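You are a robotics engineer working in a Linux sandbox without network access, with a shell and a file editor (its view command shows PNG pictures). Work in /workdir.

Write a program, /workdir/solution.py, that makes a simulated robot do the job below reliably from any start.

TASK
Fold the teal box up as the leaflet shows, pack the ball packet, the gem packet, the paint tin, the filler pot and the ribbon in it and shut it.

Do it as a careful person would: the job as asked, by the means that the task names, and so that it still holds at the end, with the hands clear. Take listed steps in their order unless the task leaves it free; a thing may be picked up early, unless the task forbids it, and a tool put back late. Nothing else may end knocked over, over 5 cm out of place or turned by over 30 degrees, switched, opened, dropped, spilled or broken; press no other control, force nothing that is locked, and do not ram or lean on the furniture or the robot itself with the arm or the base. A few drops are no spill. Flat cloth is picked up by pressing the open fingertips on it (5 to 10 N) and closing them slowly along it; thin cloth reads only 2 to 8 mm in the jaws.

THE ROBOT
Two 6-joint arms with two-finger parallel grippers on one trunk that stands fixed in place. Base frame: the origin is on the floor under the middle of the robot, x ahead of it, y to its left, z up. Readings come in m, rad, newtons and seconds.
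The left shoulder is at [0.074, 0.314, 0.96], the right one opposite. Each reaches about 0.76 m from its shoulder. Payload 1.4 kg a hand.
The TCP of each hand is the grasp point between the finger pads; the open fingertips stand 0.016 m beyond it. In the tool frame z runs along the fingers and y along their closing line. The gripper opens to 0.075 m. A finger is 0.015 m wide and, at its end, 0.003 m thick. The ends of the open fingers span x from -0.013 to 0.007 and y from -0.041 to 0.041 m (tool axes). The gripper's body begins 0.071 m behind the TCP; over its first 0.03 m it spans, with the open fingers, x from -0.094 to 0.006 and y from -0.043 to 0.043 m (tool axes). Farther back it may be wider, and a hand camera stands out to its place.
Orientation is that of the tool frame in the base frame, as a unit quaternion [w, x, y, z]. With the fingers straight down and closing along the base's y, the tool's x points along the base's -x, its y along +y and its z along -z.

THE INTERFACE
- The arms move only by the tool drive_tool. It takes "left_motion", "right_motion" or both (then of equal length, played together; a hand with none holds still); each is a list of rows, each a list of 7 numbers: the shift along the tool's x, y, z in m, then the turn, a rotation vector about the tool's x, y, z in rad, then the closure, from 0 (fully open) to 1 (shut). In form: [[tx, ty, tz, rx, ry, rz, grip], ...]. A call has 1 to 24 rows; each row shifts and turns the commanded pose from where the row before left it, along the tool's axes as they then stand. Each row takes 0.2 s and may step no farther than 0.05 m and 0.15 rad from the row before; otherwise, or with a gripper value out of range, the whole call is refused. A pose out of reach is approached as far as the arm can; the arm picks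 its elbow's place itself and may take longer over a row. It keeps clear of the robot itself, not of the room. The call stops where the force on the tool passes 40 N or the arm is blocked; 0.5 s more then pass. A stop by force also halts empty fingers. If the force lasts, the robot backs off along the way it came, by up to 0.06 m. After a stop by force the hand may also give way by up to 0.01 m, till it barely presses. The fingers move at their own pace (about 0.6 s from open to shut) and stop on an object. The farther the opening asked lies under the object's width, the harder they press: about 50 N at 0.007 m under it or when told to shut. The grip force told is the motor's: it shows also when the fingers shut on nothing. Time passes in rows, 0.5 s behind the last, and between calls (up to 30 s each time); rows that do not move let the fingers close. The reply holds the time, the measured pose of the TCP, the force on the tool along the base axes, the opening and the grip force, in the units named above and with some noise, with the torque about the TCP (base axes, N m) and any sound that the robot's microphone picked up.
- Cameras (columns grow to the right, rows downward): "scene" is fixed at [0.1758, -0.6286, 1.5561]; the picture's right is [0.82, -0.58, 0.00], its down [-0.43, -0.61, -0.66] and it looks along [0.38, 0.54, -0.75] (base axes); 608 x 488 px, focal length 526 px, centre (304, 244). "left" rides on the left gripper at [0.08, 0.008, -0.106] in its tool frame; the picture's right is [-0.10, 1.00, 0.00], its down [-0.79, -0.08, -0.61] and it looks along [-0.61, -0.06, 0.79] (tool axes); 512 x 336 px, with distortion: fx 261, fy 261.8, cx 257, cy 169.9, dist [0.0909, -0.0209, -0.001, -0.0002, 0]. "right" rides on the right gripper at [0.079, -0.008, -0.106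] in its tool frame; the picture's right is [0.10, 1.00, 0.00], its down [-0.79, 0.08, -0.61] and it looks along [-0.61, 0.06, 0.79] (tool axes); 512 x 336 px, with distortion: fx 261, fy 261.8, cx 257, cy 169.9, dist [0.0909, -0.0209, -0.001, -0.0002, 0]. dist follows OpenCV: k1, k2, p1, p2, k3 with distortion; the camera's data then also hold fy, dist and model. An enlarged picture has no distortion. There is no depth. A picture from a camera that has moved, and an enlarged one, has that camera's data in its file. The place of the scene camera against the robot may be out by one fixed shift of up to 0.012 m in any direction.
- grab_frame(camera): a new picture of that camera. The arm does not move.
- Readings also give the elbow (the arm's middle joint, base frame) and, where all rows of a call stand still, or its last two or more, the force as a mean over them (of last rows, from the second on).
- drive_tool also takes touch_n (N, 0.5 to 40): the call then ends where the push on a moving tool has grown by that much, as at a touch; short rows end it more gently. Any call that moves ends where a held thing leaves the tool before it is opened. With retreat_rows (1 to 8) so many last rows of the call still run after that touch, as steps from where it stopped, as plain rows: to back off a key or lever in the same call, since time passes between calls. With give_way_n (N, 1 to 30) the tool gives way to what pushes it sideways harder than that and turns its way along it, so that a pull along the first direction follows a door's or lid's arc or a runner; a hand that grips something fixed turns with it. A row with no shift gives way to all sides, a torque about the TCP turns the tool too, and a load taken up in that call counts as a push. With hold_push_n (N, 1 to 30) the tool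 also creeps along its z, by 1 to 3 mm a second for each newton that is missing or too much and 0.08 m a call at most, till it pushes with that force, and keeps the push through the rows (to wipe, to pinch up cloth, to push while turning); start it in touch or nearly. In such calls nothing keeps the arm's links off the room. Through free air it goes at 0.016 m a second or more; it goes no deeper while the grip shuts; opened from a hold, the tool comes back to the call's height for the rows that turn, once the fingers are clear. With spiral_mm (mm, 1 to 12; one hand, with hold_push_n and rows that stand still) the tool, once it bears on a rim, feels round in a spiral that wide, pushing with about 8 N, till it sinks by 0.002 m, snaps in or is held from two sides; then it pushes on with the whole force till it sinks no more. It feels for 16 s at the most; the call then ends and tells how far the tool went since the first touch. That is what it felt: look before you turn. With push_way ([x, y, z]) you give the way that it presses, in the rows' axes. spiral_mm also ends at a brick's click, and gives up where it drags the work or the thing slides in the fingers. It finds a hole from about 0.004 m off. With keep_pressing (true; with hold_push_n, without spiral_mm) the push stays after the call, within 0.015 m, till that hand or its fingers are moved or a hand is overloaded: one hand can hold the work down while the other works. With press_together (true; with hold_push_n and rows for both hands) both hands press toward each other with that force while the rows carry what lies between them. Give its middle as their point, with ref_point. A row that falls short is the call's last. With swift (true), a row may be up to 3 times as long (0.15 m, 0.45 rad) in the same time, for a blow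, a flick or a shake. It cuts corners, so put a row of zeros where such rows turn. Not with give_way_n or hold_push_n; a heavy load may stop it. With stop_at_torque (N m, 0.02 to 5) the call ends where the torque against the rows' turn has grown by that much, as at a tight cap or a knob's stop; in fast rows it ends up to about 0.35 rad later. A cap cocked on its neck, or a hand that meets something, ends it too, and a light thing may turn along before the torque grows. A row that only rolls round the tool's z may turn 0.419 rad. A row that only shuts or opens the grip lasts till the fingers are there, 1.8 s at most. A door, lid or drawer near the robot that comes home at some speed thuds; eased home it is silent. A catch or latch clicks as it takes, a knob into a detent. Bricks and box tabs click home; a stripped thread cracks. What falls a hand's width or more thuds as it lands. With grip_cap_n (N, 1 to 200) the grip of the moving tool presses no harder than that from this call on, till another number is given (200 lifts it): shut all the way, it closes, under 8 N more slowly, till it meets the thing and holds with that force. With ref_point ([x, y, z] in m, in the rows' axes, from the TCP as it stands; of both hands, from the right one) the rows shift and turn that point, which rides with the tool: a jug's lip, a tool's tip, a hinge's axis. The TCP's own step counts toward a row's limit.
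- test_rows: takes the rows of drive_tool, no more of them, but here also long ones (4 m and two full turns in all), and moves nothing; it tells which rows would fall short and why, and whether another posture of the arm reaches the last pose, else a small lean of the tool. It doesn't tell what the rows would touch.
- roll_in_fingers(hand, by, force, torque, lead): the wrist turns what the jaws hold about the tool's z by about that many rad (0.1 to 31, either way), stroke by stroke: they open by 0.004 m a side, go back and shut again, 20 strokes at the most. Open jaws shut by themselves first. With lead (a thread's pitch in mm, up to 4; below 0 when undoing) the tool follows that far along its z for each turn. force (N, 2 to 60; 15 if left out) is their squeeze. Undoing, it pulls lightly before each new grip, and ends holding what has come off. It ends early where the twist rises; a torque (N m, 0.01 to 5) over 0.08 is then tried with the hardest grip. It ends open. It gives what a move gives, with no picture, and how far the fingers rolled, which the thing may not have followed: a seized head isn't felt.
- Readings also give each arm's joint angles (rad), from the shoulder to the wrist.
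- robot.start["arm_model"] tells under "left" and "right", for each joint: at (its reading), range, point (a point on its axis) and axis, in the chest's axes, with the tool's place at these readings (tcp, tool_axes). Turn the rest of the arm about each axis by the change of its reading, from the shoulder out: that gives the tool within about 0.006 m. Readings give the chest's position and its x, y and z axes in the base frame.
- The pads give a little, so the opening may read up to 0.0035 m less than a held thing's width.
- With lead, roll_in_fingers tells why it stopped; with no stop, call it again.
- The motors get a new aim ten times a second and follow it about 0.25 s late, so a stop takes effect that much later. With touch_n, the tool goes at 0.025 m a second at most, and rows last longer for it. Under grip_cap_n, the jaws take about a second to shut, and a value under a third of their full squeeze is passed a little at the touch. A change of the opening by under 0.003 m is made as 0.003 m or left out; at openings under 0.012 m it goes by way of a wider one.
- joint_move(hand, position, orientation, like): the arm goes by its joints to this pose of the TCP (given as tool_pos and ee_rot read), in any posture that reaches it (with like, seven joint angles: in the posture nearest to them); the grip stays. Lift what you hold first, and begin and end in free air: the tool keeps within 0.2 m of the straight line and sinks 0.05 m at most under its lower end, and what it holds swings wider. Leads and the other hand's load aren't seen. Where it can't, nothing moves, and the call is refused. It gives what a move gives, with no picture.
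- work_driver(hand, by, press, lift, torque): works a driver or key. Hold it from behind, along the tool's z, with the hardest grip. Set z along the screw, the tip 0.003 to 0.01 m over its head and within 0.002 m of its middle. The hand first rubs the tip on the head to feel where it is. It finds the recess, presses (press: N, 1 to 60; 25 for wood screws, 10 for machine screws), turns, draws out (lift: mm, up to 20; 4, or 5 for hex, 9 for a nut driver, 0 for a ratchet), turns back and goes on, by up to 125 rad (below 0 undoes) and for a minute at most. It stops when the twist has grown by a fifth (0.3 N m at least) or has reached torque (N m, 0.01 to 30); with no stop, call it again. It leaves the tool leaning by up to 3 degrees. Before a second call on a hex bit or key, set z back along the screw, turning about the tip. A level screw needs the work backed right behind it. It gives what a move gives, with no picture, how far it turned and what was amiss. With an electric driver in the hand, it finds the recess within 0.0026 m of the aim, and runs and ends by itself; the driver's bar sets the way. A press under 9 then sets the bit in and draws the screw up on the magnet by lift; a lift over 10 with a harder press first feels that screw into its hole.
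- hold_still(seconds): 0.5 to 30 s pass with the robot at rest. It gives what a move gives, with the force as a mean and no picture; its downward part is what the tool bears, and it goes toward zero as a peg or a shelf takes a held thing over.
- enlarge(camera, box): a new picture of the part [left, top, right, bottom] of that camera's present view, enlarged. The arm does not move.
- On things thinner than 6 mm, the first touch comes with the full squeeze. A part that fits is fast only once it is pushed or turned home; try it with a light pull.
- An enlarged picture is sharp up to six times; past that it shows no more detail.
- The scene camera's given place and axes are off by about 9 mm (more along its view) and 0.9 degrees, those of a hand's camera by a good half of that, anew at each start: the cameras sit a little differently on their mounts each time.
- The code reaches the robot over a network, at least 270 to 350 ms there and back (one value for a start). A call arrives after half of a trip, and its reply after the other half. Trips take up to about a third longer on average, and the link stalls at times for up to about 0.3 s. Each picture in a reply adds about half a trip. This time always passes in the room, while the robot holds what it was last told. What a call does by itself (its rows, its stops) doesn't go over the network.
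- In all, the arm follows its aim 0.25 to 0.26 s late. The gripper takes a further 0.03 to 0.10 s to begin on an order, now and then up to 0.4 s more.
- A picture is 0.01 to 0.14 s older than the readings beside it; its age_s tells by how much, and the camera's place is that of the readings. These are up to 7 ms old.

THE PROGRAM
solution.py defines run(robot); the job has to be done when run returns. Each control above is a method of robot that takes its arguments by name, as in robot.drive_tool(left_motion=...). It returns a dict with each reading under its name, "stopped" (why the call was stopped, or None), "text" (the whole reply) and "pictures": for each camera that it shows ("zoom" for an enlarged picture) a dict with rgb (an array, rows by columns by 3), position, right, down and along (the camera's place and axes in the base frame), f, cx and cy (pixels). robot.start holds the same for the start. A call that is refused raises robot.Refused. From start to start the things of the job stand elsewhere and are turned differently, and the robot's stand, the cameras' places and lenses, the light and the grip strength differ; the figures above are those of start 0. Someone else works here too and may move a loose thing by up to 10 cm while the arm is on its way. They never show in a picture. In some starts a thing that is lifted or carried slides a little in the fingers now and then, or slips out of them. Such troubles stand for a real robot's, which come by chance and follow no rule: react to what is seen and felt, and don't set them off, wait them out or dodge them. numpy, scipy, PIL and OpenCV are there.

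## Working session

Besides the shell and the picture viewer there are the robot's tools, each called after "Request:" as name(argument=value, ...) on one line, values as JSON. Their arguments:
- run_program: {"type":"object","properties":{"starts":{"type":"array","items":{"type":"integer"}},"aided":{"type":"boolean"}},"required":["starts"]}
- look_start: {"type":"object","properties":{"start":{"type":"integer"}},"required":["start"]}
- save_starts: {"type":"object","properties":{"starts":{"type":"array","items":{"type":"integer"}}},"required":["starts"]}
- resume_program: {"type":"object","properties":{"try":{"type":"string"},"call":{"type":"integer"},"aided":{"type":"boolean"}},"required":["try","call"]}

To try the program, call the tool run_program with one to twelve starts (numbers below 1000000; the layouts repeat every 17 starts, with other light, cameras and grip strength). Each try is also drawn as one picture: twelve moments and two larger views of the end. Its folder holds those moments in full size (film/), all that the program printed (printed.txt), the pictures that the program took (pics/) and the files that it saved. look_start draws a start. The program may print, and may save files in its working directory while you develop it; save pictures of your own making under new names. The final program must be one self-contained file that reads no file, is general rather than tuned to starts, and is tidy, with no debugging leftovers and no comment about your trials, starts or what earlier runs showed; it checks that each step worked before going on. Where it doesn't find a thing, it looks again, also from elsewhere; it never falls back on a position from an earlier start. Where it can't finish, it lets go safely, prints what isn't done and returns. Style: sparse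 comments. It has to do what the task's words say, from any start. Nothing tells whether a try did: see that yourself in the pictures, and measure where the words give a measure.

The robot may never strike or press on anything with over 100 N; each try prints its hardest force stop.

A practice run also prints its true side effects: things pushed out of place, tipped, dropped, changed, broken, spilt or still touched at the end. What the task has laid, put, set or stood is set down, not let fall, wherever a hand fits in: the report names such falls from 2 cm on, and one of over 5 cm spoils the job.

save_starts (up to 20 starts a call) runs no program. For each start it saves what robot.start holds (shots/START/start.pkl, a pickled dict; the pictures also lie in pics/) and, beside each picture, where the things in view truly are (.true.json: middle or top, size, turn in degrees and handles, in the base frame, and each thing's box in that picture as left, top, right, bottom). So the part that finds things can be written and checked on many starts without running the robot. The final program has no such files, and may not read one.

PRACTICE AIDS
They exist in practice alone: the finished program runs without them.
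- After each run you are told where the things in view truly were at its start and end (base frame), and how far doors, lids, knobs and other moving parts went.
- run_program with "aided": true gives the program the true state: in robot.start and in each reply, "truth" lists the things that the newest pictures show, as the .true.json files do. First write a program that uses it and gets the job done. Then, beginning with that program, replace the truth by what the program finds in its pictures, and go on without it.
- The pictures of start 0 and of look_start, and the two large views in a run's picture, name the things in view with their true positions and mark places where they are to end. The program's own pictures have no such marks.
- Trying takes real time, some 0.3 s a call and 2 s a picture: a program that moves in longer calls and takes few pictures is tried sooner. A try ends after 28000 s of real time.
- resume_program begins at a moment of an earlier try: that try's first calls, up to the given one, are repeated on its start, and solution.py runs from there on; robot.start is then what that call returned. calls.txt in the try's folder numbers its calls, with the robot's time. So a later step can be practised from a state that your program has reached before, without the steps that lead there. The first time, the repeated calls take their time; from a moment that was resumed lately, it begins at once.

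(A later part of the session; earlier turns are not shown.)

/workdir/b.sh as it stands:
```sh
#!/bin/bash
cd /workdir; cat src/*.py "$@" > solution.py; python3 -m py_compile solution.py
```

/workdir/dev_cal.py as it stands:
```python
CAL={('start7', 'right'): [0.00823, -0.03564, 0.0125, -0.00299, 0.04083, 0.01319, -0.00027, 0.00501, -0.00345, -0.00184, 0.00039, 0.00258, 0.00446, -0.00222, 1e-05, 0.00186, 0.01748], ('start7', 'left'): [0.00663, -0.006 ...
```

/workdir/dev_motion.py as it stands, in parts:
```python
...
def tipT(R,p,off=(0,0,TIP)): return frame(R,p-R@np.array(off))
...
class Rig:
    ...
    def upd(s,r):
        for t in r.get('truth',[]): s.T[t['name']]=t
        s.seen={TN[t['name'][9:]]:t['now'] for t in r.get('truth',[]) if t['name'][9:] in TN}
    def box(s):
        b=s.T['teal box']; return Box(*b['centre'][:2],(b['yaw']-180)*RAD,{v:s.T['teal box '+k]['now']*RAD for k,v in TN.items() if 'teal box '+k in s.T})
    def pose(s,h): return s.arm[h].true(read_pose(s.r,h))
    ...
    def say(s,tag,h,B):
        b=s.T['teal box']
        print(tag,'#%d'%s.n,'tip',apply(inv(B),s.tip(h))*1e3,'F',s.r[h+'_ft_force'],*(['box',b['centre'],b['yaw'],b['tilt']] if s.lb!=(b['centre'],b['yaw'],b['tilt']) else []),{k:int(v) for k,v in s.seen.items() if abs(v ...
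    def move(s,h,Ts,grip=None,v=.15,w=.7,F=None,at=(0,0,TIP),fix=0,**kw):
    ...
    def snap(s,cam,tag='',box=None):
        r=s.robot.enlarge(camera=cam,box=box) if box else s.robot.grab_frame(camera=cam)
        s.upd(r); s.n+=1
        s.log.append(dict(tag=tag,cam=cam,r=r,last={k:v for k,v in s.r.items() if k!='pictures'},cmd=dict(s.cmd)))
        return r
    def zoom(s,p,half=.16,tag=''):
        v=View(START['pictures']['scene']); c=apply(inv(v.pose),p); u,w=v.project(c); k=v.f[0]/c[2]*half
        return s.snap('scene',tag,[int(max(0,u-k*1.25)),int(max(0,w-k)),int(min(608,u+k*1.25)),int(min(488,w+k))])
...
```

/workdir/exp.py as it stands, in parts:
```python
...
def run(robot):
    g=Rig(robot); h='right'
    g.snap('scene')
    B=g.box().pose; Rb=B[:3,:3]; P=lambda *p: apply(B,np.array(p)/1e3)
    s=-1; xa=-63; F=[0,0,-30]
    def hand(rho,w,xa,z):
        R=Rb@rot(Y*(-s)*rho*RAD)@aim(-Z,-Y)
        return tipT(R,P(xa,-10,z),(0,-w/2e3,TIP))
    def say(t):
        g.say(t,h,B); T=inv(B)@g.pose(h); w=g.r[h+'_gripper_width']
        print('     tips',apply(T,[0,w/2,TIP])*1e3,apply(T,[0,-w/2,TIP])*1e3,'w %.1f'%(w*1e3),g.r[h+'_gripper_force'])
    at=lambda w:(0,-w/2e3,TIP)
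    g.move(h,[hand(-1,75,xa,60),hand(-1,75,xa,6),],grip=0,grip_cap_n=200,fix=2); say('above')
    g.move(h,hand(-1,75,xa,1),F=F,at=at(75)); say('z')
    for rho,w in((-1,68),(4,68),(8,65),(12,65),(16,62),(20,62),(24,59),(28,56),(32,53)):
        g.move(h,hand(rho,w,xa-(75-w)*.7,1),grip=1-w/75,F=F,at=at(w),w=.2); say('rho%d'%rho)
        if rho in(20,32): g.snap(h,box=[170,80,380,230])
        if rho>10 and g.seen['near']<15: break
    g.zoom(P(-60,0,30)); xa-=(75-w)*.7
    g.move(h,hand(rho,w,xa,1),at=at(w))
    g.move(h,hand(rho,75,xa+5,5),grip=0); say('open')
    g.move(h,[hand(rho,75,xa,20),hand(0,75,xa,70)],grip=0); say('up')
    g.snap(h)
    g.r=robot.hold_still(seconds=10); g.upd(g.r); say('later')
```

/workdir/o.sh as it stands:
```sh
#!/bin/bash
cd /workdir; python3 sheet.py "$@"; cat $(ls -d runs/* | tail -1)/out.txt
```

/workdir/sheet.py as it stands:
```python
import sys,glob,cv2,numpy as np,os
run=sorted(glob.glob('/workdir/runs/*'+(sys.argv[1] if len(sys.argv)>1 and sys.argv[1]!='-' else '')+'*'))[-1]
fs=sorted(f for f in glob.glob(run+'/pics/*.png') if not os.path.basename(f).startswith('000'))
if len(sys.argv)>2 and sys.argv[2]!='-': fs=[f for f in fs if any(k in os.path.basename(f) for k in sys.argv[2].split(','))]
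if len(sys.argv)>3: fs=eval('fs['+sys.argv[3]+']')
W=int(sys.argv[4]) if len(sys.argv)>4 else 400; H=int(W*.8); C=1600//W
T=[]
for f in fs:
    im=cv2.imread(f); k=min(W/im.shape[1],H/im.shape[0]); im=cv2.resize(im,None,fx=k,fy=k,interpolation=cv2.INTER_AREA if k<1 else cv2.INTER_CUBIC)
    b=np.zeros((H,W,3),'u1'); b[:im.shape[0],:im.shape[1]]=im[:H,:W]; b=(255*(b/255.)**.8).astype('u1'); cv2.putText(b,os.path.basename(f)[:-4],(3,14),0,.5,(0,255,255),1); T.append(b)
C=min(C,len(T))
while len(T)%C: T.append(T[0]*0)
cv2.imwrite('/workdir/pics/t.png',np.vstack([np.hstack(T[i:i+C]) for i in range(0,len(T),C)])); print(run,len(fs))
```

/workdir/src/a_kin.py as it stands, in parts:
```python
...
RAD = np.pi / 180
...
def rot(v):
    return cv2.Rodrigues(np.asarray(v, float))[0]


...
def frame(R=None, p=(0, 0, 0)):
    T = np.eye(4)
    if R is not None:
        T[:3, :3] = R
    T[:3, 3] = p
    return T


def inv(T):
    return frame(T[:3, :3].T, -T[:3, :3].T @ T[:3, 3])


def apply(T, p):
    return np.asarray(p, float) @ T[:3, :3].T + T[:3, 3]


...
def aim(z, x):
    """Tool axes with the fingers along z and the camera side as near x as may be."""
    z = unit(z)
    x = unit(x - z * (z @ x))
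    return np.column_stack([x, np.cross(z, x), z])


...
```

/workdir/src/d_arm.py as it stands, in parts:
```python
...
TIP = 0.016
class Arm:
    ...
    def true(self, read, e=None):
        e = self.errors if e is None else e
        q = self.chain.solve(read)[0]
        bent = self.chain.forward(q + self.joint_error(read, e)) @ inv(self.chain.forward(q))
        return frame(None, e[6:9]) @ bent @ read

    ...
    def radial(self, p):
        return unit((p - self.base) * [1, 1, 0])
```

```bash
cd /workdir; ./o.sh
```

```text
/workdir/runs/016_start7 4
above #3 tip [-100.5   -9.9    6. ] F [0.5, 0.8, 0.3] box [0.403, -0.18, 0.742] 173.0 0 {'near': 8}
     tips [-138.    -9.7    5.3] [-63.  -10.1   6.8] w 75.0 0.0
z #4 tip [-110.3  -15.2   -2.2] F [-0.8, 1.3, 27.1] box [0.403, -0.18, 0.741] 173.0 0 {'near': 8}
     tips [-147.7  -15.3   -1.3] [-72.9 -15.2  -3.1] w 74.8 0.0
rho-1 #5 tip [-107.4  -14.5   -2.1] F [-0.1, 0.5, 27.5] {'near': 8}
     tips [-141.3  -14.6   -1.7] [-73.5 -14.4  -2.5] w 67.8 0.0
rho4 #6 tip [-105.   -13.6    0.1] F [-2.4, 1.2, 27.3] {'near': 8}
     tips [-138.7  -13.6    2.6] [-71.4 -13.5  -2.3] w 67.5 0.1
rho8 #7 tip [-102.   -12.4    3.5] F [-3.1, 2.1, 27.6] box [0.402, -0.18, 0.741] 173.0 0 {'near': 12}
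     tips [-134.5  -12.5    7.8] [-69.5 -12.2  -0.8] w 65.5 4.6
rho12 #8 tip [-100.8  -12.     5.4] F [-2.6, 0.8, 28.6] {'near': 17}
     tips [-132.8  -12.2   11.7] [-68.8 -11.9  -1. ] w 65.2 3.5
rho16 #9 tip [-99.5 -11.8   7.3] F [-4.1, 1.4, 29.2] {'near': 22}
     tips [-130.6  -12.    15.5] [-68.4 -11.6  -0.9] w 64.4 11.9
rho20 #10 tip [-97.9 -11.8   9. ] F [-3.9, 1.8, 29.6] {'near': 27}
     tips [-128.2  -12.    19.2] [-67.5 -11.6  -1.2] w 64.1 9.7
rho24 #12 tip [-96.3 -10.7   9.6] F [-3.5, 0.2, 29.2] box [0.405, -0.18, 0.741] 173.0 0 {'near': 9}
     tips [-123.   -11.    20.5] [-69.6 -10.4  -1.3] w 57.7 0.0
open #15 tip [-107.5  -13.1   19.7] F [2.3, 1.2, -1.4] box [0.405, -0.18, 0.742] 173.0 0 {'near': 9}
     tips [-141.5  -13.1   35.5] [-73.5 -13.2   3.9] w 75.0 0.0
up #16 tip [-111.5  -13.    67.7] F [3.5, 0.6, -0.2] {'near': 9}
     tips [-149.   -13.1   68. ] [-74.  -12.9  67.4] w 75.0 0.1
later #17 tip [-111.9  -13.1   67.6] F [1.6, 1.1, -1.3] {'near': 9}
     tips [-149.4  -13.3   67.9] [-74.4 -13.   67.3] w 75.0 0.1
```

```bash
cd /workdir; tail -1 runs/016*/calls.txt; python3 - <<'E'
s=open('exp.py').read()
s=s.replace("hand(-1,75,xa,6),]","hand(-1,75,xa,4),]")
s=s.replace("    g.move(h,hand(-1,75,xa,1),F=F,at=at(75)); say('z')\n","    g.move(h,hand(-1,75,xa,-6),v=.03); say('z')\n    g.move(h,hand(-1,75,xa,0),F=F,at=at(75)); say('z')\n    xa=apply(inv(B)@g.pose(h),at(75))[0]*1e3\n")
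s=s.replace("((-1,68),(4,68),(8,65),(12,65),(16,62),(20,62),(24,59),(28,56),(32,53))","((-1,70),(-1,66),(4,66),(8,63),(12,63),(16,60),(20,57),(24,54),(28,51),(32,48))")
s=s.replace("hand(rho,w,xa-(75-w)*.7,1)","hand(rho,w,xa-(75-w)*.5,0)")
open('exp.py','w').write(s)
E
./b.sh dev_cal.py dev_start.py dev_motion.py exp.py
```

```text
51 105.2 s hold_still
```

Request:
resume_program(try="016_start7", call=51, aided=true)

```text
start 7: the program ran to its end; ended at 145 s after 24 calls; force stops 0; side effects: none; picture: runs/017_start7/film.png
truly, at the start (base frame, m): teal box middle [0.4, -0.177, 0.741], turned 173.0 degrees; ball packet middle [0.422, 0.274, 0.758], turned 70.0 degrees; teal box inside top [0.4, -0.179, 0.743], turned 173.0 degrees; gem packet middle [0.511, 0.283, 0.757], turned 70.0 degrees; paint tin middle [0.561, 0.179, 0.758], turned 70.0 degrees; filler pot middle [0.589, 0.254, 0.758], turned 70.0 degrees; ribbon middle [0.483, 0.208, 0.757], turned 70.0 degrees; teal box right front ear middle [0.306, -0.053, 0.741], turned to -0.0 degrees (shut 90.0, open 0.0); teal box right side middle [0.292, -0.165, 0.741], turned to -0.0 degrees (shut 90.0, open 0.0); teal box front wall middle [0.413, -0.065, 0.741], turned to -0.0 degrees (shut 90.0, open 0.0); teal box wall top middle [0.417, -0.035, 0.741], turned to -0.0 degrees (shut 90.0, open 0.0); teal box inner wall middle [0.42, -0.006, 0.741], turned to -0.0 degrees (shut 90.0, open 0.0); supplies board middle [0.486, 0.25, 0.758], turned 70.0 degrees; teal box right back ear middle [0.279, -0.276, 0.741], turned to 0.0 degrees (shut 90.0, open 0.0); teal box back wall middle [0.386, -0.29, 0.741], turned to -0.0 degrees (shut 90.0, open 0.0); teal box left front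 ear middle [0.52, -0.078, 0.741], turned to -0.0 degrees (shut 90.0, open 0.0)
truly, at the end (base frame, m): teal box middle [0.412, -0.181, 0.742], turned 172.0 degrees; ball packet middle [0.422, 0.274, 0.758], turned 70.0 degrees; teal box inside top [0.412, -0.183, 0.743], turned 172.0 degrees; gem packet middle [0.511, 0.283, 0.757], turned 70.0 degrees; paint tin middle [0.561, 0.179, 0.758], turned 70.0 degrees; filler pot middle [0.589, 0.254, 0.758], turned 70.0 degrees; ribbon middle [0.483, 0.208, 0.757], turned 70.0 degrees; teal box right side middle [0.306, -0.167, 0.749], turned to 17.4 degrees (shut 90.0, open 0.0); teal box right back ear middle [0.291, -0.278, 0.749], turned to 0.0 degrees (shut 90.0, open 0.0); teal box right front ear middle [0.322, -0.055, 0.749], turned to -0.0 degrees (shut 90.0, open 0.0); teal box back wall middle [0.397, -0.293, 0.741], turned to -0.0 degrees (shut 90.0, open 0.0); teal box front wall middle [0.428, -0.069, 0.742], turned to 0.4 degrees (shut 90.0, open 0.0); teal box wall top middle [0.432, -0.039, 0.742], turned to -0.0 degrees (shut 90.0, open 0.0); teal box right lid wing middle [0.285, -0.39, 0.742], turned to 0.0 degrees (shut 90.0, open 0.0); teal box inner wall middle [0.436, -0.01, 0.742], turned to -0.0 degrees (shut 90.0, open 0.0); teal box left side middle [0.519, -0.196, 0.742], turned to 0.1 degrees (shut 90.0, open 0.0)
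truly, parts that move: teal box right front ear turns from 90 (shut) to 0 (open) degrees: -0 at the start, -0 to -0 on the way, -0 at the end; teal box right side turns from 90 (shut) to 0 (open) degrees: -0 at the start, -0 to 40.3 on the way, 17.4 at the end; teal box front wall turns from 90 (shut) to 0 (open) degrees: -0 at the start, -0 to 0.5 on the way, 0.4 at the end; teal box wall top turns from 90 (shut) to 0 (open) degrees: -0 at the start, -0 to -0 on the way, -0 at the end; teal box inner wall turns from 90 (shut) to 0 (open) degrees: -0 at the start, -0 to -0 on the way, -0 at the end; teal box right back ear turns from 90 (shut) to 0 (open) degrees: 0 at the start, 0 to 0 on the way, 0 at the end; teal box back wall turns from 90 (shut) to 0 (open) degrees: -0 at the start, -0 to 0.1 on the way, -0 at the end; teal box left front ear turns from 90 (shut) to 0 (open) degrees: -0 at the start, -0 to -0 on the way, -0 at the end
```

```bash
cd /workdir; ./o.sh
```

```text
/workdir/runs/017_start7 5
above #4 tip [-99.4 -10.1   3.4] F [-4.4, -1.7, 0.7] box [0.405, -0.18, 0.742] 173.0 0 {'near': 9}
     tips [-136.9  -10.     2.7] [-61.9 -10.2   4. ] w 75.0 0.0
z #5 tip [-99.2  -9.4   0.3] F [-3.1, -0.7, 7.2] box [0.405, -0.18, 0.741] 173.0 0 {'near': 9}
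     tips [-136.6   -9.5   -0.3] [-61.8  -9.4   0.9] w 74.8 0.0
z #6 tip [-103.5  -11.5   -1.9] F [0.2, 1.5, 25.9] {'near': 9}
     tips [-141.   -11.6   -1.9] [-66.  -11.5  -1.9] w 75.0 0.0
rho-1 #7 tip [-102.4  -11.4   -2.6] F [0.1, 1.8, 25.5] {'near': 9}
     tips [-138.3  -11.4   -2.7] [-66.6 -11.5  -2.4] w 71.7 10.2
rho-1 #8 tip [-103.6  -11.6   -2. ] F [1.3, 1.6, 24.6] box [0.405, -0.18, 0.741] 172.0 0 {'near': 9}
     tips [-137.9  -11.5   -2.2] [-69.3 -11.7  -1.8] w 68.6 14.9
rho4 #9 tip [-100.6   -9.7    0.8] F [-2.9, 1.9, 24.8] {'near': 14}
     tips [-134.7   -9.7    2.5] [-66.5  -9.7  -0.9] w 68.3 12.8
rho8 #10 tip [-100.4   -9.     3. ] F [-2.7, -0.2, 24.6] {'near': 19}
     tips [-132.9   -9.     6.9] [-67.9  -9.   -0.9] w 65.5 11.5
rho12 #11 tip [-99.1  -9.    4.9] F [-4.7, 0.9, 27.7] {'near': 25}
     tips [-131.    -9.    10.9] [-67.1  -9.   -1.1] w 65.0 9.8
rho16 #12 tip [-98.7  -8.2   7. ] F [-4.5, 2.1, 28.0] box [0.407, -0.18, 0.741] 172.0 0 {'near': 29}
     tips [-128.1   -8.2   14.8] [-69.3  -8.2  -0.8] w 60.8 4.5
rho20 #13 tip [-97.7  -7.9   8.3] F [-3.5, 0.2, 28.6] {'near': 32}
     tips [-125.3   -8.    17.5] [-70.1  -7.8  -0.9] w 58.2 7.2
rho24 #15 tip [-97.2  -7.3   9.3] F [-3.5, 2.1, 28.3] box [0.408, -0.18, 0.741] 172.0 0 {'near': 35}
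     tips [-122.5   -7.4   19.8] [-71.8  -7.1  -1.2] w 54.9 5.0
rho28 #16 tip [-95.7  -6.8   9.6] F [-4.2, -0.5, 28.6] box [0.41, -0.181, 0.741] 172.0 0 {'near': 37}
     tips [-118.8   -7.    21. ] [-72.6  -6.6  -1.9] w 51.5 3.0
rho32 #17 tip [-94.7  -6.8  10.6] F [-5.6, -0.5, 29.6] box [0.412, -0.181, 0.741] 172.0 0 {'near': 40}
     tips [-115.9   -7.1   23. ] [-73.6  -6.5  -1.8] w 49.0 8.0
open #21 tip [-110.6  -11.4   25.5] F [2.3, 0.2, -1.1] box [0.412, -0.181, 0.742] 172.0 0 {'near': 17}
     tips [-142.   -11.1   45.6] [-79.3 -11.7   5.4] w 74.5 0.1
up #22 tip [-119.9   -7.5   72.6] F [2.7, 1.1, -1.3] {'near': 17}
     tips [-157.2   -7.6   72.8] [-82.7  -7.4  72.4] w 74.5 0.0
later #23 tip [-120.4   -7.7   72.1] F [1.8, 0.4, -0.1] {'near': 17}
     tips [-157.7   -7.8   72.4] [-83.2  -7.6  71.8] w 74.5 0.0
```

```bash
cd /workdir; tail -1 runs/017*/calls.txt
cat > exp.py <<'E'
@quiet
def run(robot):
    g=Rig(robot); h='right'
    g.snap('scene')
    B=g.box().pose; Rb=B[:3,:3]; P=lambda *p: apply(B,np.array(p)/1e3)
    def hand(rho,x,z,w): return tipT(Rb@rot(Y*rho*RAD)@aim(-Z,-Y),P(x,-10,z),(0,w/2e3,TIP))
    def held(a,r): return hand(a-90,-81.5-r*np.cos(a*RAD),r*np.sin(a*RAD),0)
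    def say(t):
        g.say(t,h,B); print('      w %.1f'%(g.r[h+'_gripper_width']*1e3),g.r[h+'_gripper_force'],'tilt',g.T['teal box']['tilt'])
    g.move(h,[hand(-38,-150,50,40),hand(-38,-140,3,40)],grip=1-40/75,fix=1); say('above')
    g.move(h,hand(-38,-120,3,40),v=.04,fix=1); say('under')
    g.move(h,[hand(-38,-120,3,25),hand(-38,-115,8,15),hand(-38,-108,20,5),held(52,33)],grip=[1-25/75,1-15/75,1-5/75,1],v=.03); say('grip')
    g.snap(h); g.zoom(P(-60,0,30))
    last=52
    for a in(70,90,110,130):
        B=g.box().pose; Rb=B[:3,:3]
        g.move(h,[held(b,30) for b in [*range(last+10,a,10),a]],w=.3,F=[0,0,-3]); say('fold %d'%a)
        g.zoom(P(-60,0,30))
        r=int(a*.5)
        g.move(h,[held(b,30) for b in np.linspace(a,max(55,a*.6),4)],w=.3); say('  back')
        g.move(h,g.want[h],grip=.3); say('  open')
        now=g.seen['near']; last=max(55,int(now))
        B=g.box().pose; Rb=B[:3,:3]
        if a<130: g.move(h,held(last,25),grip=.3,fix=1); g.move(h,g.want[h],grip=1); say('  regrip')
    g.move(h,frame(None,Z*.08)@g.want[h]); g.zoom(P(-60,0,30))
    g.r=robot.hold_still(seconds=20); g.upd(g.r); say('later')
E
./b.sh dev_cal.py dev_start.py dev_motion.py exp.py
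```

```text
75 145.1 s hold_still
```

Request:
resume_program(try="017_start7", call=75, aided=true)

```text
start 7: the program ran to its end; ended at 220 s after 36 calls; force stops 0; side effects: kit box right side is still touched; picture: runs/018_start7/film.png
truly, at the start (base frame, m): teal box middle [0.4, -0.177, 0.741], turned 173.0 degrees; ball packet middle [0.422, 0.274, 0.758], turned 70.0 degrees; teal box inside top [0.4, -0.179, 0.743], turned 173.0 degrees; gem packet middle [0.511, 0.283, 0.757], turned 70.0 degrees; paint tin middle [0.561, 0.179, 0.758], turned 70.0 degrees; filler pot middle [0.589, 0.254, 0.758], turned 70.0 degrees; ribbon middle [0.483, 0.208, 0.757], turned 70.0 degrees; teal box right front ear middle [0.306, -0.053, 0.741], turned to -0.0 degrees (shut 90.0, open 0.0); teal box right side middle [0.292, -0.165, 0.741], turned to -0.0 degrees (shut 90.0, open 0.0); teal box front wall middle [0.413, -0.065, 0.741], turned to -0.0 degrees (shut 90.0, open 0.0); teal box wall top middle [0.417, -0.035, 0.741], turned to -0.0 degrees (shut 90.0, open 0.0); teal box inner wall middle [0.42, -0.006, 0.741], turned to -0.0 degrees (shut 90.0, open 0.0); supplies board middle [0.486, 0.25, 0.758], turned 70.0 degrees; teal box right back ear middle [0.279, -0.276, 0.741], turned to 0.0 degrees (shut 90.0, open 0.0); teal box back wall middle [0.386, -0.29, 0.741], turned to -0.0 degrees (shut 90.0, open 0.0); teal box left front ear middle [0.52, -0.078, 0.741], turned to -0.0 degrees (shut 90.0, open 0.0)
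truly, at the end (base frame, m): teal box middle [0.499, -0.202, 0.742], turned 174.0 degrees; ball packet middle [0.422, 0.274, 0.758], turned 70.0 degrees; teal box inside top [0.499, -0.204, 0.743], turned 174.0 degrees; gem packet middle [0.511, 0.283, 0.757], turned 70.0 degrees; paint tin middle [0.561, 0.179, 0.758], turned 70.0 degrees; filler pot middle [0.589, 0.254, 0.758], turned 70.0 degrees; ribbon middle [0.483, 0.208, 0.757], turned 70.0 degrees; teal box right side middle [0.413, -0.192, 0.768], turned to 79.9 degrees (shut 90.0, open 0.0); teal box right back ear middle [0.401, -0.304, 0.768], turned to -0.0 degrees (shut 90.0, open 0.0); teal box right front ear middle [0.426, -0.081, 0.768], turned to -0.0 degrees (shut 90.0, open 0.0); teal box back wall middle [0.486, -0.315, 0.741], turned to -0.0 degrees (shut 90.0, open 0.0); teal box front wall middle [0.512, -0.089, 0.742], turned to 0.5 degrees (shut 90.0, open 0.0); teal box wall top middle [0.515, -0.06, 0.742], turned to -0.1 degrees (shut 90.0, open 0.0); teal box left side middle [0.606, -0.214, 0.742], turned to 0.1 degrees (shut 90.0, open 0.0); teal box inner wall middle [0.518, -0.03, 0.742], turned to -0.1 degrees (shut 90.0, open 0.0); teal box left back ear middle [0.594, -0.326, 0.742], turned to 0.6 degrees (shut 90.0, open 0.0)
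truly, parts that move: teal box right front ear turns from 90 (shut) to 0 (open) degrees: -0 at the start, -0 to -0 on the way, -0 at the end; teal box right side turns from 90 (shut) to 0 (open) degrees: -0 at the start, -0 to 118.8 on the way, 79.9 at the end; teal box front wall turns from 90 (shut) to 0 (open) degrees: -0 at the start, -0 to 0.6 on the way, 0.5 at the end; teal box wall top turns from 90 (shut) to 0 (open) degrees: -0 at the start, -0.1 to -0 on the way, -0.1 at the end; teal box inner wall turns from 90 (shut) to 0 (open) degrees: -0 at the start, -0.1 to -0 on the way, -0.1 at the end; teal box right back ear turns from 90 (shut) to 0 (open) degrees: 0 at the start, 0 to 0 on the way, -0 at the end; teal box back wall turns from 90 (shut) to 0 (open) degrees: -0 at the start, -0.8 to 0.4 on the way, -0 at the end; teal box left front ear turns from 90 (shut) to 0 (open) degrees: -0 at the start, -0 to -0 on the way, -0 at the end
```

```bash
cd /workdir; ./o.sh
```

```text
/workdir/runs/018_start7 8
above #3 tip [-124.5  -11.5   15.1] F [-1.1, 0.5, 1.3] box [0.412, -0.181, 0.742] 172.0 0 {'near': 17}
      w 39.5 0.0 tilt 0
under #5 tip [-104.5  -11.6   13.3] F [-1.0, -4.2, -0.3] box [0.415, -0.181, 0.742] 172.0 0 {'near': 17}
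      w 39.5 0.3 tilt 0
grip #6 tip [-100.7   -9.7   23.5] F [-1.4, 0.1, -1.4] box [0.432, -0.186, 0.745] 171.0 1 {'near': 26}
      w 6.7 8.4 tilt 1
fold 70 #9 tip [-98.5 -13.5  24.8] F [-5.2, -1.1, 1.2] box [0.45, -0.19, 0.742] 172.0 0 {'near': 38}
      w 8.1 15.1 tilt 0
  back #11 tip [-97.2 -11.   24.6] F [0.3, -0.1, 1.0] box [0.456, -0.19, 0.744] 172.0 1 {'near': 29}
      w 6.7 7.9 tilt 1
  open #12 tip [-96.   -8.4  24.1] F [1.0, 1.9, -0.6] box [0.456, -0.189, 0.742] 172.0 0 {'near': 19}
      w 52.1 0.1 tilt 0
  regrip #15 tip [-85.7  -7.8  30.6] F [-1.3, -0.7, 3.1] box [0.478, -0.192, 0.742] 173.0 0 {'near': 50}
      w 2.2 52.3 tilt 0
fold 90 #16 tip [-69.7  -8.7  38.7] F [-2.4, 0.5, 6.1] box [0.493, -0.196, 0.741] 173.0 0 {'near': 86}
      w 2.0 53.4 tilt 0
  back #18 tip [-90.4 -10.4  31.4] F [-1.5, -0.2, 5.5] box [0.494, -0.196, 0.742] 173.0 0 {'near': 53}
      w 2.0 52.8 tilt 0
  open #19 tip [-92.   -9.6  26. ] F [0.8, 0.6, 1.0] {'near': 44}
      w 52.6 0.1 tilt 0
  regrip #22 tip [-95.6 -11.1  20.6] F [-0.8, -0.2, 0.5] box [0.494, -0.199, 0.743] 173.0 1 {'near': 54}
      w 2.2 53.0 tilt 1
fold 110 #23 tip [-72.4  -9.8  22. ] F [-6.6, -2.3, 0.3] box [0.496, -0.202, 0.743] 173.0 1 {'near': 108}
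      w 2.2 52.8 tilt 1
  back #25 tip [-91.6 -10.3  24.6] F [2.4, 0.4, -0.1] box [0.494, -0.202, 0.744] 173.0 1 {'near': 65}
      w 2.2 52.9 tilt 1
  open #26 tip [-91.7 -10.   24.8] F [0.9, -0.2, 0.0] box [0.495, -0.202, 0.741] 173.0 0 {'near': 56}
      w 52.9 0.0 tilt 0
  regrip #29 tip [-95.7 -10.8  19.4] F [0.1, -0.9, -0.5] box [0.495, -0.202, 0.742] 173.0 0 {'near': 56}
      w 2.2 52.5 tilt 0
margin right -0.44
margin right -0.48
  ! right hand out of reach, approached as far as the arm can: row 20 (row 20: joint 4 at its end (1 is at the shoulder); short by 0.004 m and 0.052 rad)
fold 130 #30 tip [-68.6  -9.   20.7] F [-7.2, -1.9, 0.9] box [0.496, -0.201, 0.743] 173.0 1 {'near': 117}
      w 2.2 53.2 tilt 1
margin right -0.48
  ! right hand out of reach, approached as far as the arm can: row 3 (row 3: joint 4 at its end (1 is at the shoulder); short by 0.003 m and 0.035 rad)
  back #32 tip [-68.7  -9.1  19.1] F [1.7, 0.7, 1.6] box [0.496, -0.201, 0.742] 173.0 0 {'near': 118}
      w 2.2 53.1 tilt 0
margin right -0.01
  open #33 tip [-71.2 -10.2  17.6] F [1.3, 1.4, 0.6] box [0.499, -0.202, 0.742] 174.0 0 {'near': 85}
      w 52.9 0.1 tilt 0
margin right -0.25
  ! right hand out of reach, approached as far as the arm can: row 1 (row 1: joint 4 at its end (1 is at the shoulder); short by 0.018 m and 0.0 rad)
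later #35 tip [-78.  -10.2  20.7] F [0.6, 0.3, -1.5] {'near': 79}
      w 52.9 0.1 tilt 0
```

View /workdir/pics/t.png

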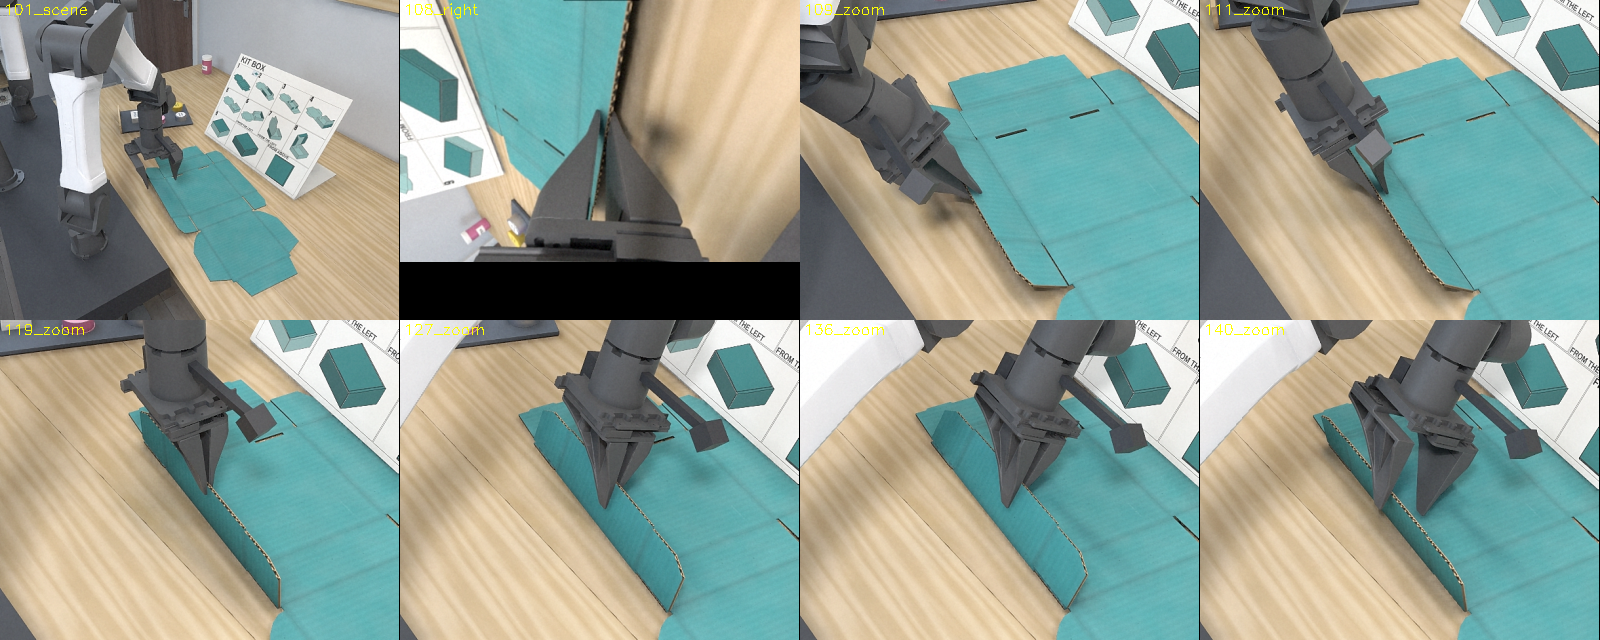

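```bash
cd /workdir
grep -n . runs/018*/calls.txt | sed -n 76,125p | tr '\n' ';'
cat > exp.py <<'E'
@quiet
def run(robot):
    g=Rig(robot); h='right'
    g.snap('scene')
    B=g.box().pose; Rb=B[:3,:3]; P=lambda *p: apply(B,np.array(p)/1e3)
    def hand(rho,x,z,w,y=-10): return tipT(Rb@rot(Y*rho*RAD)@aim(-Z,-Y),P(x,y,z),(0,w/2e3,TIP))
    def held(a,r): return hand(a-90,-81.5-r*np.cos(a*RAD),r*np.sin(a*RAD),0)
    def say(t):
        g.say(t,h,B); print('      w %.1f'%(g.r[h+'_gripper_width']*1e3),g.r[h+'_gripper_force'],'tilt',g.T['teal box']['tilt'])
    g.grip[h]=1
    g.move(h,frame(None,[-.085,0,0])@held(70,25),v=.05); say('drag')
    for a,wait in((86,0),(86,30),(120,0)):
        B=g.box().pose; Rb=B[:3,:3]
        g.move(h,[held(b,25) for b in [*range(70,a,10),a]],w=.3,F=[0,0,-2]); say('fold %d'%a)
        if wait: g.r=robot.hold_still(seconds=wait); g.upd(g.r); say('waited')
        g.move(h,[held(b,25) for b in np.linspace(a,max(60,a*.62),4)],w=.3); say('  back')
        g.move(h,g.want[h],grip=.1); say('  open')
        now=g.seen['near']; last=max(55,int(now))
        B=g.box().pose; Rb=B[:3,:3]
        g.move(h,held(last,25),grip=.1,fix=1); g.move(h,g.want[h],grip=1); say('  regrip')
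    B=g.box().pose; Rb=B[:3,:3]
    g.move(h,g.want[h],grip=0); g.move(h,frame(None,Z*.06)@g.want[h])
    L='left'; p=P(10,60,0); r=g.arm[L].radial(p); R=aim(-Z*np.cos(.6)+r*np.sin(.6),-r)
    g.move(h,hand(-25,-140,70,0,-40),grip=1)
    g.move(L,[tipT(R,p+Z*.15-r*.1),tipT(R,p+Z*.005)],grip=1,v=.25,fix=1); g.move(L,tipT(R,p-Z*.006),v=.04);g.move(L,tipT(R,p),F=[0,0,-15]); g.say('hold',L,B)
    B=g.box().pose; Rb=B[:3,:3]
    arc=lambda a,r: (-81.5-r*np.cos(a*RAD)-2*np.sin(a*RAD),r*np.sin(a*RAD)-2*np.cos(a*RAD))
    g.move(h,hand(-25,*arc(45,40),0,-40),fix=1); say('behind')
    for a in(70,90,110,130,150,165,175):
        n=Rb@np.array([np.sin(a*RAD),0,np.cos(a*RAD)])
        g.move(h,hand(-25,*arc(a,40),0,-40),v=.04,F=n*4,fix=2); say('push %d'%a)
    g.zoom(P(-60,0,30))
    g.move(h,[hand(-25,*arc(a,42),0,-40) for a in(150,130,110,90,70)]+[hand(-25,-130,80,0,-40)],v=.06); say('free')
    g.zoom(P(-60,0,30))
    g.r=robot.hold_still(seconds=20); g.upd(g.r); say('later')
E
./b.sh dev_cal.py dev_start.py dev_motion.py exp.py
```

```text
76:76 145.4 s grab_frame;77:77 147.9 s drive_tool;78:78 148.9 s drive_tool;79:79 150.4 s drive_tool;80:80 151.4 s drive_tool;81:81 153.6 s drive_tool;82:82 153.9 s grab_frame;83:83 154.4 s enlarge;84:84 156.6 s drive_tool;85:85 156.9 s enlarge;86:86 159.3 s drive_tool;87:87 160.7 s drive_tool;88:88 161.8 s drive_tool;89:89 162.8 s drive_tool;90:90 164.2 s drive_tool;91:91 167.3 s drive_tool;92:92 167.6 s enlarge;93:93 171.3 s drive_tool;94:94 172.5 s drive_tool;95:95 173.5 s drive_tool;96:96 174.6 s drive_tool;97:97 175.8 s drive_tool;98:98 180.1 s drive_tool;99:99 180.4 s enlarge;100:100 184.6 s drive_tool;101:101 186.0 s drive_tool;102:102 187.3 s drive_tool;103:103 188.3 s drive_tool;104:104 189.6 s drive_tool;105:105 194.6 s drive_tool;106:106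 194.9 s enlarge;107:107 196.5 s drive_tool;108:108 197.9 s drive_tool;109:109 198.9 s drive_tool;110:110 199.2 s enlarge;111:111 220.2 s hold_still;
```

Request:
resume_program(try="018_start7", call=90, aided=true)

```text
start 7: the program ran to its end; ended at 294 s after 55 calls; force stops 1, the hardest at 48 N; side effects: kit box is still touched; kit box right side is still touched; picture: runs/019_start7/film.png
truly, at the start (base frame, m): teal box middle [0.4, -0.177, 0.741], turned 173.0 degrees; ball packet middle [0.422, 0.274, 0.758], turned 70.0 degrees; teal box inside top [0.4, -0.179, 0.743], turned 173.0 degrees; gem packet middle [0.511, 0.283, 0.757], turned 70.0 degrees; paint tin middle [0.561, 0.179, 0.758], turned 70.0 degrees; filler pot middle [0.589, 0.254, 0.758], turned 70.0 degrees; ribbon middle [0.483, 0.208, 0.757], turned 70.0 degrees; teal box right front ear middle [0.306, -0.053, 0.741], turned to -0.0 degrees (shut 90.0, open 0.0); teal box right side middle [0.292, -0.165, 0.741], turned to -0.0 degrees (shut 90.0, open 0.0); teal box front wall middle [0.413, -0.065, 0.741], turned to -0.0 degrees (shut 90.0, open 0.0); teal box wall top middle [0.417, -0.035, 0.741], turned to -0.0 degrees (shut 90.0, open 0.0); teal box inner wall middle [0.42, -0.006, 0.741], turned to -0.0 degrees (shut 90.0, open 0.0); supplies board middle [0.486, 0.25, 0.758], turned 70.0 degrees; teal box right back ear middle [0.279, -0.276, 0.741], turned to 0.0 degrees (shut 90.0, open 0.0); teal box back wall middle [0.386, -0.29, 0.741], turned to -0.0 degrees (shut 90.0, open 0.0); teal box left front ear middle [0.52, -0.078, 0.741], turned to -0.0 degrees (shut 90.0, open 0.0)
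truly, at the end (base frame, m): teal box middle [0.517, -0.207, 0.742], turned 179.0 degrees; ball packet middle [0.422, 0.274, 0.758], turned 70.0 degrees; teal box inside top [0.517, -0.208, 0.743], turned 179.0 degrees; gem packet middle [0.511, 0.283, 0.757], turned 70.0 degrees; paint tin middle [0.561, 0.179, 0.758], turned 70.0 degrees; filler pot middle [0.589, 0.254, 0.758], turned 70.0 degrees; ribbon middle [0.483, 0.208, 0.757], turned 70.0 degrees; teal box right side middle [0.434, -0.205, 0.768], turned to 86.0 degrees (shut 90.0, open 0.0); teal box front wall middle [0.519, -0.093, 0.742], turned to 0.3 degrees (shut 90.0, open 0.0); teal box right front ear middle [0.436, -0.093, 0.768], turned to -0.0 degrees (shut 90.0, open 0.0); teal box right back ear middle [0.432, -0.318, 0.768], turned to -0.0 degrees (shut 90.0, open 0.0); teal box wall top middle [0.519, -0.064, 0.742], turned to -0.0 degrees (shut 90.0, open 0.0); teal box inner wall middle [0.52, -0.034, 0.742], turned to -0.0 degrees (shut 90.0, open 0.0); teal box back wall middle [0.515, -0.32, 0.742], turned to -0.0 degrees (shut 90.0, open 0.0); teal box left front ear middle [0.627, -0.096, 0.742], turned to 0.5 degrees (shut 90.0, open 0.0); teal box left side middle [0.625, -0.208, 0.742], turned to 0.1 degrees (shut 90.0, open 0.0)
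truly, parts that move: teal box right front ear turns from 90 (shut) to 0 (open) degrees: -0 at the start, -0 to -0 on the way, -0 at the end; teal box right side turns from 90 (shut) to 0 (open) degrees: -0 at the start, -0 to 118.6 on the way, 86 at the end; teal box front wall turns from 90 (shut) to 0 (open) degrees: -0 at the start, -0 to 0.6 on the way, 0.3 at the end; teal box wall top turns from 90 (shut) to 0 (open) degrees: -0 at the start, -0.1 to -0 on the way, -0 at the end; teal box inner wall turns from 90 (shut) to 0 (open) degrees: -0 at the start, -0.1 to -0 on the way, -0 at the end; teal box right back ear turns from 90 (shut) to 0 (open) degrees: 0 at the start, 0 to 0 on the way, -0 at the end; teal box back wall turns from 90 (shut) to 0 (open) degrees: -0 at the start, -0.8 to 0.4 on the way, -0 at the end; teal box left front ear turns from 90 (shut) to 0 (open) degrees: -0 at the start, -0 to 0.5 on the way, 0.5 at the end
```

```bash
cd /workdir; ./o.sh
```

```text
/workdir/runs/019_start7 3
drag #2 tip [-150.   -14.8   33.8] F [2.8, 0.7, 3.2] box [0.43, -0.194, 0.741] 174.0 0 {'near': 63}
      w 2.2 52.7 tilt 0
fold 86 #3 tip [-67.2  -7.9  37.7] F [-4.7, 1.7, 15.0] box [0.452, -0.198, 0.741] 174.0 0 {'near': 81}
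      w 2.2 52.9 tilt 0
  back #4 tip [-82.5  -8.9  31.8] F [-2.9, 0.2, 11.0] box [0.452, -0.199, 0.741] 174.0 0 {'near': 57}
      w 2.0 52.9 tilt 0
  open #5 tip [-96.7 -10.9  15.7] F [-0.9, -0.4, 1.1] box [0.452, -0.199, 0.742] 174.0 0 {'near': 40}
      w 67.2 0.0 tilt 0
  ! stops so far: 1, the hardest at 48 N | stopped in row 1 (right hand): the force on the tool passed its limit at 48 N (the readings are from after the stop); the commanded pose is now the measured one
  ! stops so far: 1, the hardest at 48 N
  regrip #8 tip [-103.9   -5.2   29.8] F [-2.5, -0.6, 6.6] box [0.453, -0.197, 0.741] 175.0 0 {'near': 55}
      w 2.0 53.0 tilt 0
  ! stops so far: 1, the hardest at 48 N
fold 86 #9 tip [-70.1  -5.5  36.4] F [-3.9, 1.0, 7.0] box [0.471, -0.198, 0.741] 175.0 0 {'near': 81}
      w 2.0 53.3 tilt 0
waited #9 tip [-69.6  -5.8  36.5] F [-2.2, 1.1, 7.9] box [0.472, -0.198, 0.741] 175.0 0 {'near': 81}
      w 2.0 53.3 tilt 0
  ! stops so far: 1, the hardest at 48 N
  back #10 tip [-81.7  -7.9  31.1] F [-0.1, 1.0, 4.6] box [0.475, -0.199, 0.742] 175.0 0 {'near': 57}
      w 2.0 52.7 tilt 0
  ! stops so far: 1, the hardest at 48 N
  open #11 tip [-91.9 -12.2  21.6] F [-1.3, -0.6, 0.3] {'near': 47}
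      w 67.5 0.1 tilt 0
  ! stops so far: 1, the hardest at 48 N
  ! stops so far: 1, the hardest at 48 N
  ! stops so far: 1, the hardest at 48 N
  regrip #14 tip [-94.9 -11.6  19.9] F [0.0, -0.4, 0.9] box [0.477, -0.199, 0.742] 175.0 0 {'near': 54}
      w 2.2 53.2 tilt 0
  ! stops so far: 1, the hardest at 48 N
fold 120 #15 tip [-65.2  -9.3  20.8] F [-9.2, -1.7, 3.1] box [0.481, -0.198, 0.742] 175.0 1 {'near': 118}
      w 2.2 52.9 tilt 1
  ! stops so far: 1, the hardest at 48 N
  back #16 tip [-87.9  -9.3  23.9] F [1.4, -0.2, 0.6] box [0.479, -0.198, 0.742] 175.0 0 {'near': 74}
      w 2.2 53.1 tilt 0
  ! stops so far: 1, the hardest at 48 N
  open #17 tip [-89.5 -10.3  23.8] F [-1.0, -0.1, -0.1] box [0.478, -0.198, 0.742] 175.0 0 {'near': 61}
      w 66.9 0.0 tilt 0
  ! stops so far: 1, the hardest at 48 N
  ! stops so far: 1, the hardest at 48 N
  ! stops so far: 1, the hardest at 48 N
  regrip #20 tip [-94.2 -10.8  20.9] F [-0.3, -0.3, 1.3] box [0.479, -0.199, 0.742] 175.0 0 {'near': 60}
      w 2.2 53.2 tilt 0
  ! stops so far: 1, the hardest at 48 N
  ! stops so far: 1, the hardest at 48 N
  ! stops so far: 1, the hardest at 48 N
  ! stops so far: 1, the hardest at 48 N
  ! stops so far: 1, the hardest at 48 N
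  ! stops so far: 1, the hardest at 48 N
  ! stops so far: 2, the hardest at 48 N | stopped in row 4 (left hand): the arm was blocked (hand on something outside); the commanded pose is now the measured one
hold #27 tip [14.2 55.2  4.3] F [-1.5, 1.8, 0.0] box [0.48, -0.2, 0.742] 174.0 0 {'near': 60}
  ! stops so far: 2, the hardest at 48 N
  ! stops so far: 2, the hardest at 48 N
behind #29 tip [-110.6  -39.4   24.8] F [-2.5, -1.8, 0.5] {'near': 60}
      w 0.0 38.2 tilt 0
  ! stops so far: 2, the hardest at 48 N
  ! stops so far: 2, the hardest at 48 N
  ! stops so far: 2, the hardest at 48 N
push 70 #32 tip [-90.  -37.5  41.9] F [1.6, 2.6, -1.1] box [0.483, -0.201, 0.742] 175.0 0 {'near': 79}
      w 0.0 37.2 tilt 0
  ! stops so far: 2, the hardest at 48 N
  ! stops so far: 2, the hardest at 48 N
  ! stops so far: 2, the hardest at 48 N
push 90 #35 tip [-84.1 -40.3  39.3] F [-3.4, -1.9, 0.7] box [0.489, -0.204, 0.742] 176.0 0 {'near': 77}
      w 0.0 37.8 tilt 0
  ! stops so far: 2, the hardest at 48 N
  ! stops so far: 2, the hardest at 48 N
  ! stops so far: 2, the hardest at 48 N
push 110 #38 tip [-74.2 -41.4  34.2] F [0.8, 3.0, -2.3] box [0.494, -0.205, 0.742] 177.0 0 {'near': 82}
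      w 0.0 38.0 tilt 0
  ! stops so far: 2, the hardest at 48 N
  ! stops so far: 2, the hardest at 48 N
  ! stops so far: 2, the hardest at 48 N
push 130 #41 tip [-61.4 -40.5  29.4] F [1.5, 0.8, -0.4] box [0.507, -0.206, 0.742] 178.0 0 {'near': 79}
      w 0.0 37.7 tilt 0
  ! stops so far: 2, the hardest at 48 N
  ! stops so far: 2, the hardest at 48 N
  ! stops so far: 2, the hardest at 48 N
push 150 #44 tip [-51.9 -40.5  18.8] F [-3.7, -0.7, 0.7] box [0.514, -0.207, 0.742] 179.0 0 {'near': 82}
      w 0.0 37.5 tilt 0
  ! stops so far: 2, the hardest at 48 N
  ! stops so far: 2, the hardest at 48 N
  ! stops so far: 2, the hardest at 48 N
push 165 #47 tip [-48.4 -41.9   9. ] F [-3.2, -0.6, 1.2] box [0.515, -0.207, 0.742] 179.0 0 {'near': 84}
      w 0.0 37.9 tilt 0
  ! stops so far: 2, the hardest at 48 N
  ! stops so far: 2, the hardest at 48 N
  ! stops so far: 2, the hardest at 48 N
push 175 #50 tip [-45.9 -41.9   2.7] F [0.6, 0.8, -0.3] box [0.517, -0.207, 0.742] 179.0 0 {'near': 86}
      w 0.0 37.9 tilt 0
  ! right hand out of reach, approached as far as the arm can: row 1 (row 1: the arm would meet the other arm; short by 0.015 m and 0.035 rad) | stops so far: 2, the hardest at 48 N
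free #52 tip [-45.7 -41.3   2.8] F [-1.4, -0.3, 1.1] {'near': 86}
      w 0.0 37.5 tilt 0
later #53 tip [-45.4 -41.3   2.8] F [-2.9, -0.6, 0.3] {'near': 86}
      w 0.0 37.7 tilt 0
```

View /workdir/pics/t.png

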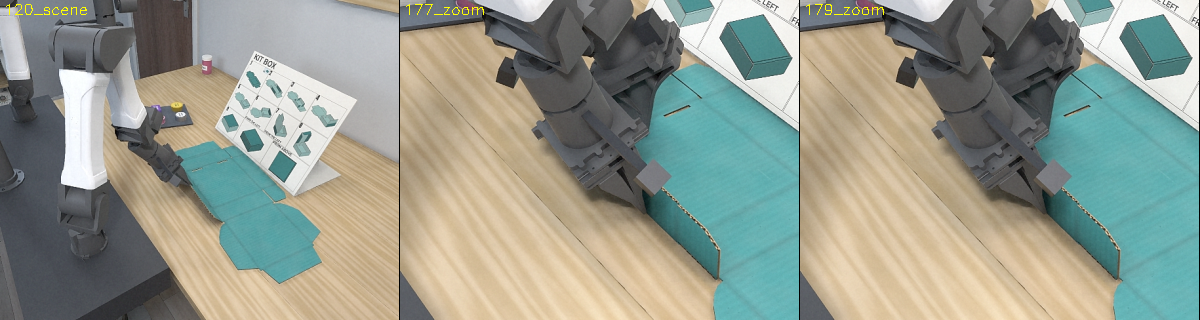

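```bash
cd /workdir
cat ortho.py; python3 -c "
import cv2
for n in 'ab': print(cv2.imread(f'pics/all_{n}.png').shape)"
```

```text
import pickle,json
exec(open('src/a_kin.py').read()+open('src/b_box.py').read()+open('src/c_see.py').read())
s=300
ys,xs=np.meshgrid(.5-np.arange(int(1.25*s))/s,.95-np.arange(int(.85*s))/s)
T=[]
for i in range(17):
    st=pickle.load(open(f'shots/{i}/start.pkl','rb')); v=View(st['pictures']['scene'])
    uv=v.project(apply(inv(v.pose),np.stack([xs,ys,0*xs+.74],-1))); im=v.sample(uv,v.rgb).copy(); im[~v.holds(uv,0)]=0
    for x in(.2,.4,.6,.8): cv2.line(im,(0,int((.95-x)*s)),(999,int((.95-x)*s)),(255,0,0),1)
    for y in(-.3,0,.3): cv2.line(im,(int((.5-y)*s),0),(int((.5-y)*s),999),(255,0,0),1)
    cv2.putText(im,str(i),(5,22),0,.8,(255,255,0),2); T.append(im)
T+=[T[0]*0]*3
cv2.imwrite('pics/t.png',np.vstack([np.hstack(T[i*5:i*5+5]) for i in range(4)])[:,:,::-1])
(1464, 1824, 3)
(1464, 1824, 3)
```

```bash
cd /workdir; python3 ortho.py; python3 - <<'E'
import json
for i in range(17):
    d={t['name']:t for t in json.load(open(f'shots/{i}/pics/000_scene.true.json'))['things']}
    print(i,[(n[:6],d[n]['centre'][:2],d[n]['yaw']) for n in('teal box','supplies board') if n in d])
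E
```

```text
0 [('teal b', [0.507, -0.121], 179.0)]
1 [('teal b', [0.382, -0.198], 170.0), ('suppli', [0.466, 0.151], -39.0)]
2 [('teal b', [0.464, -0.191], 162.0), ('suppli', [0.451, 0.232], 47.0)]
3 [('teal b', [0.424, -0.391], 161.0)]
4 [('teal b', [0.4, -0.189], 152.0), ('suppli', [0.532, 0.193], 132.0)]
5 [('teal b', [0.358, -0.183], 176.0), ('suppli', [0.396, 0.244], 5.0)]
6 [('teal b', [0.405, -0.108], 152.0)]
7 [('teal b', [0.4, -0.177], 173.0), ('suppli', [0.486, 0.25], 70.0)]
8 [('teal b', [0.463, -0.165], -168.0), ('suppli', [0.508, 0.169], 77.0)]
9 [('teal b', [0.48, -0.189], 168.0)]
10 [('teal b', [0.379, -0.173], -162.0)]
11 [('teal b', [0.367, -0.236], 157.0), ('suppli', [0.408, 0.164], -128.0)]
12 [('teal b', [0.503, -0.131], 169.0)]
13 [('teal b', [0.465, -0.131], 157.0)]
14 [('teal b', [0.4, -0.221], 176.0), ('suppli', [0.452, 0.177], -136.0)]
15 [('teal b', [0.363, -0.133], -164.0)]
16 [('teal b', [0.497, -0.162], 164.0), ('suppli', [0.453, 0.204], -109.0)]
```

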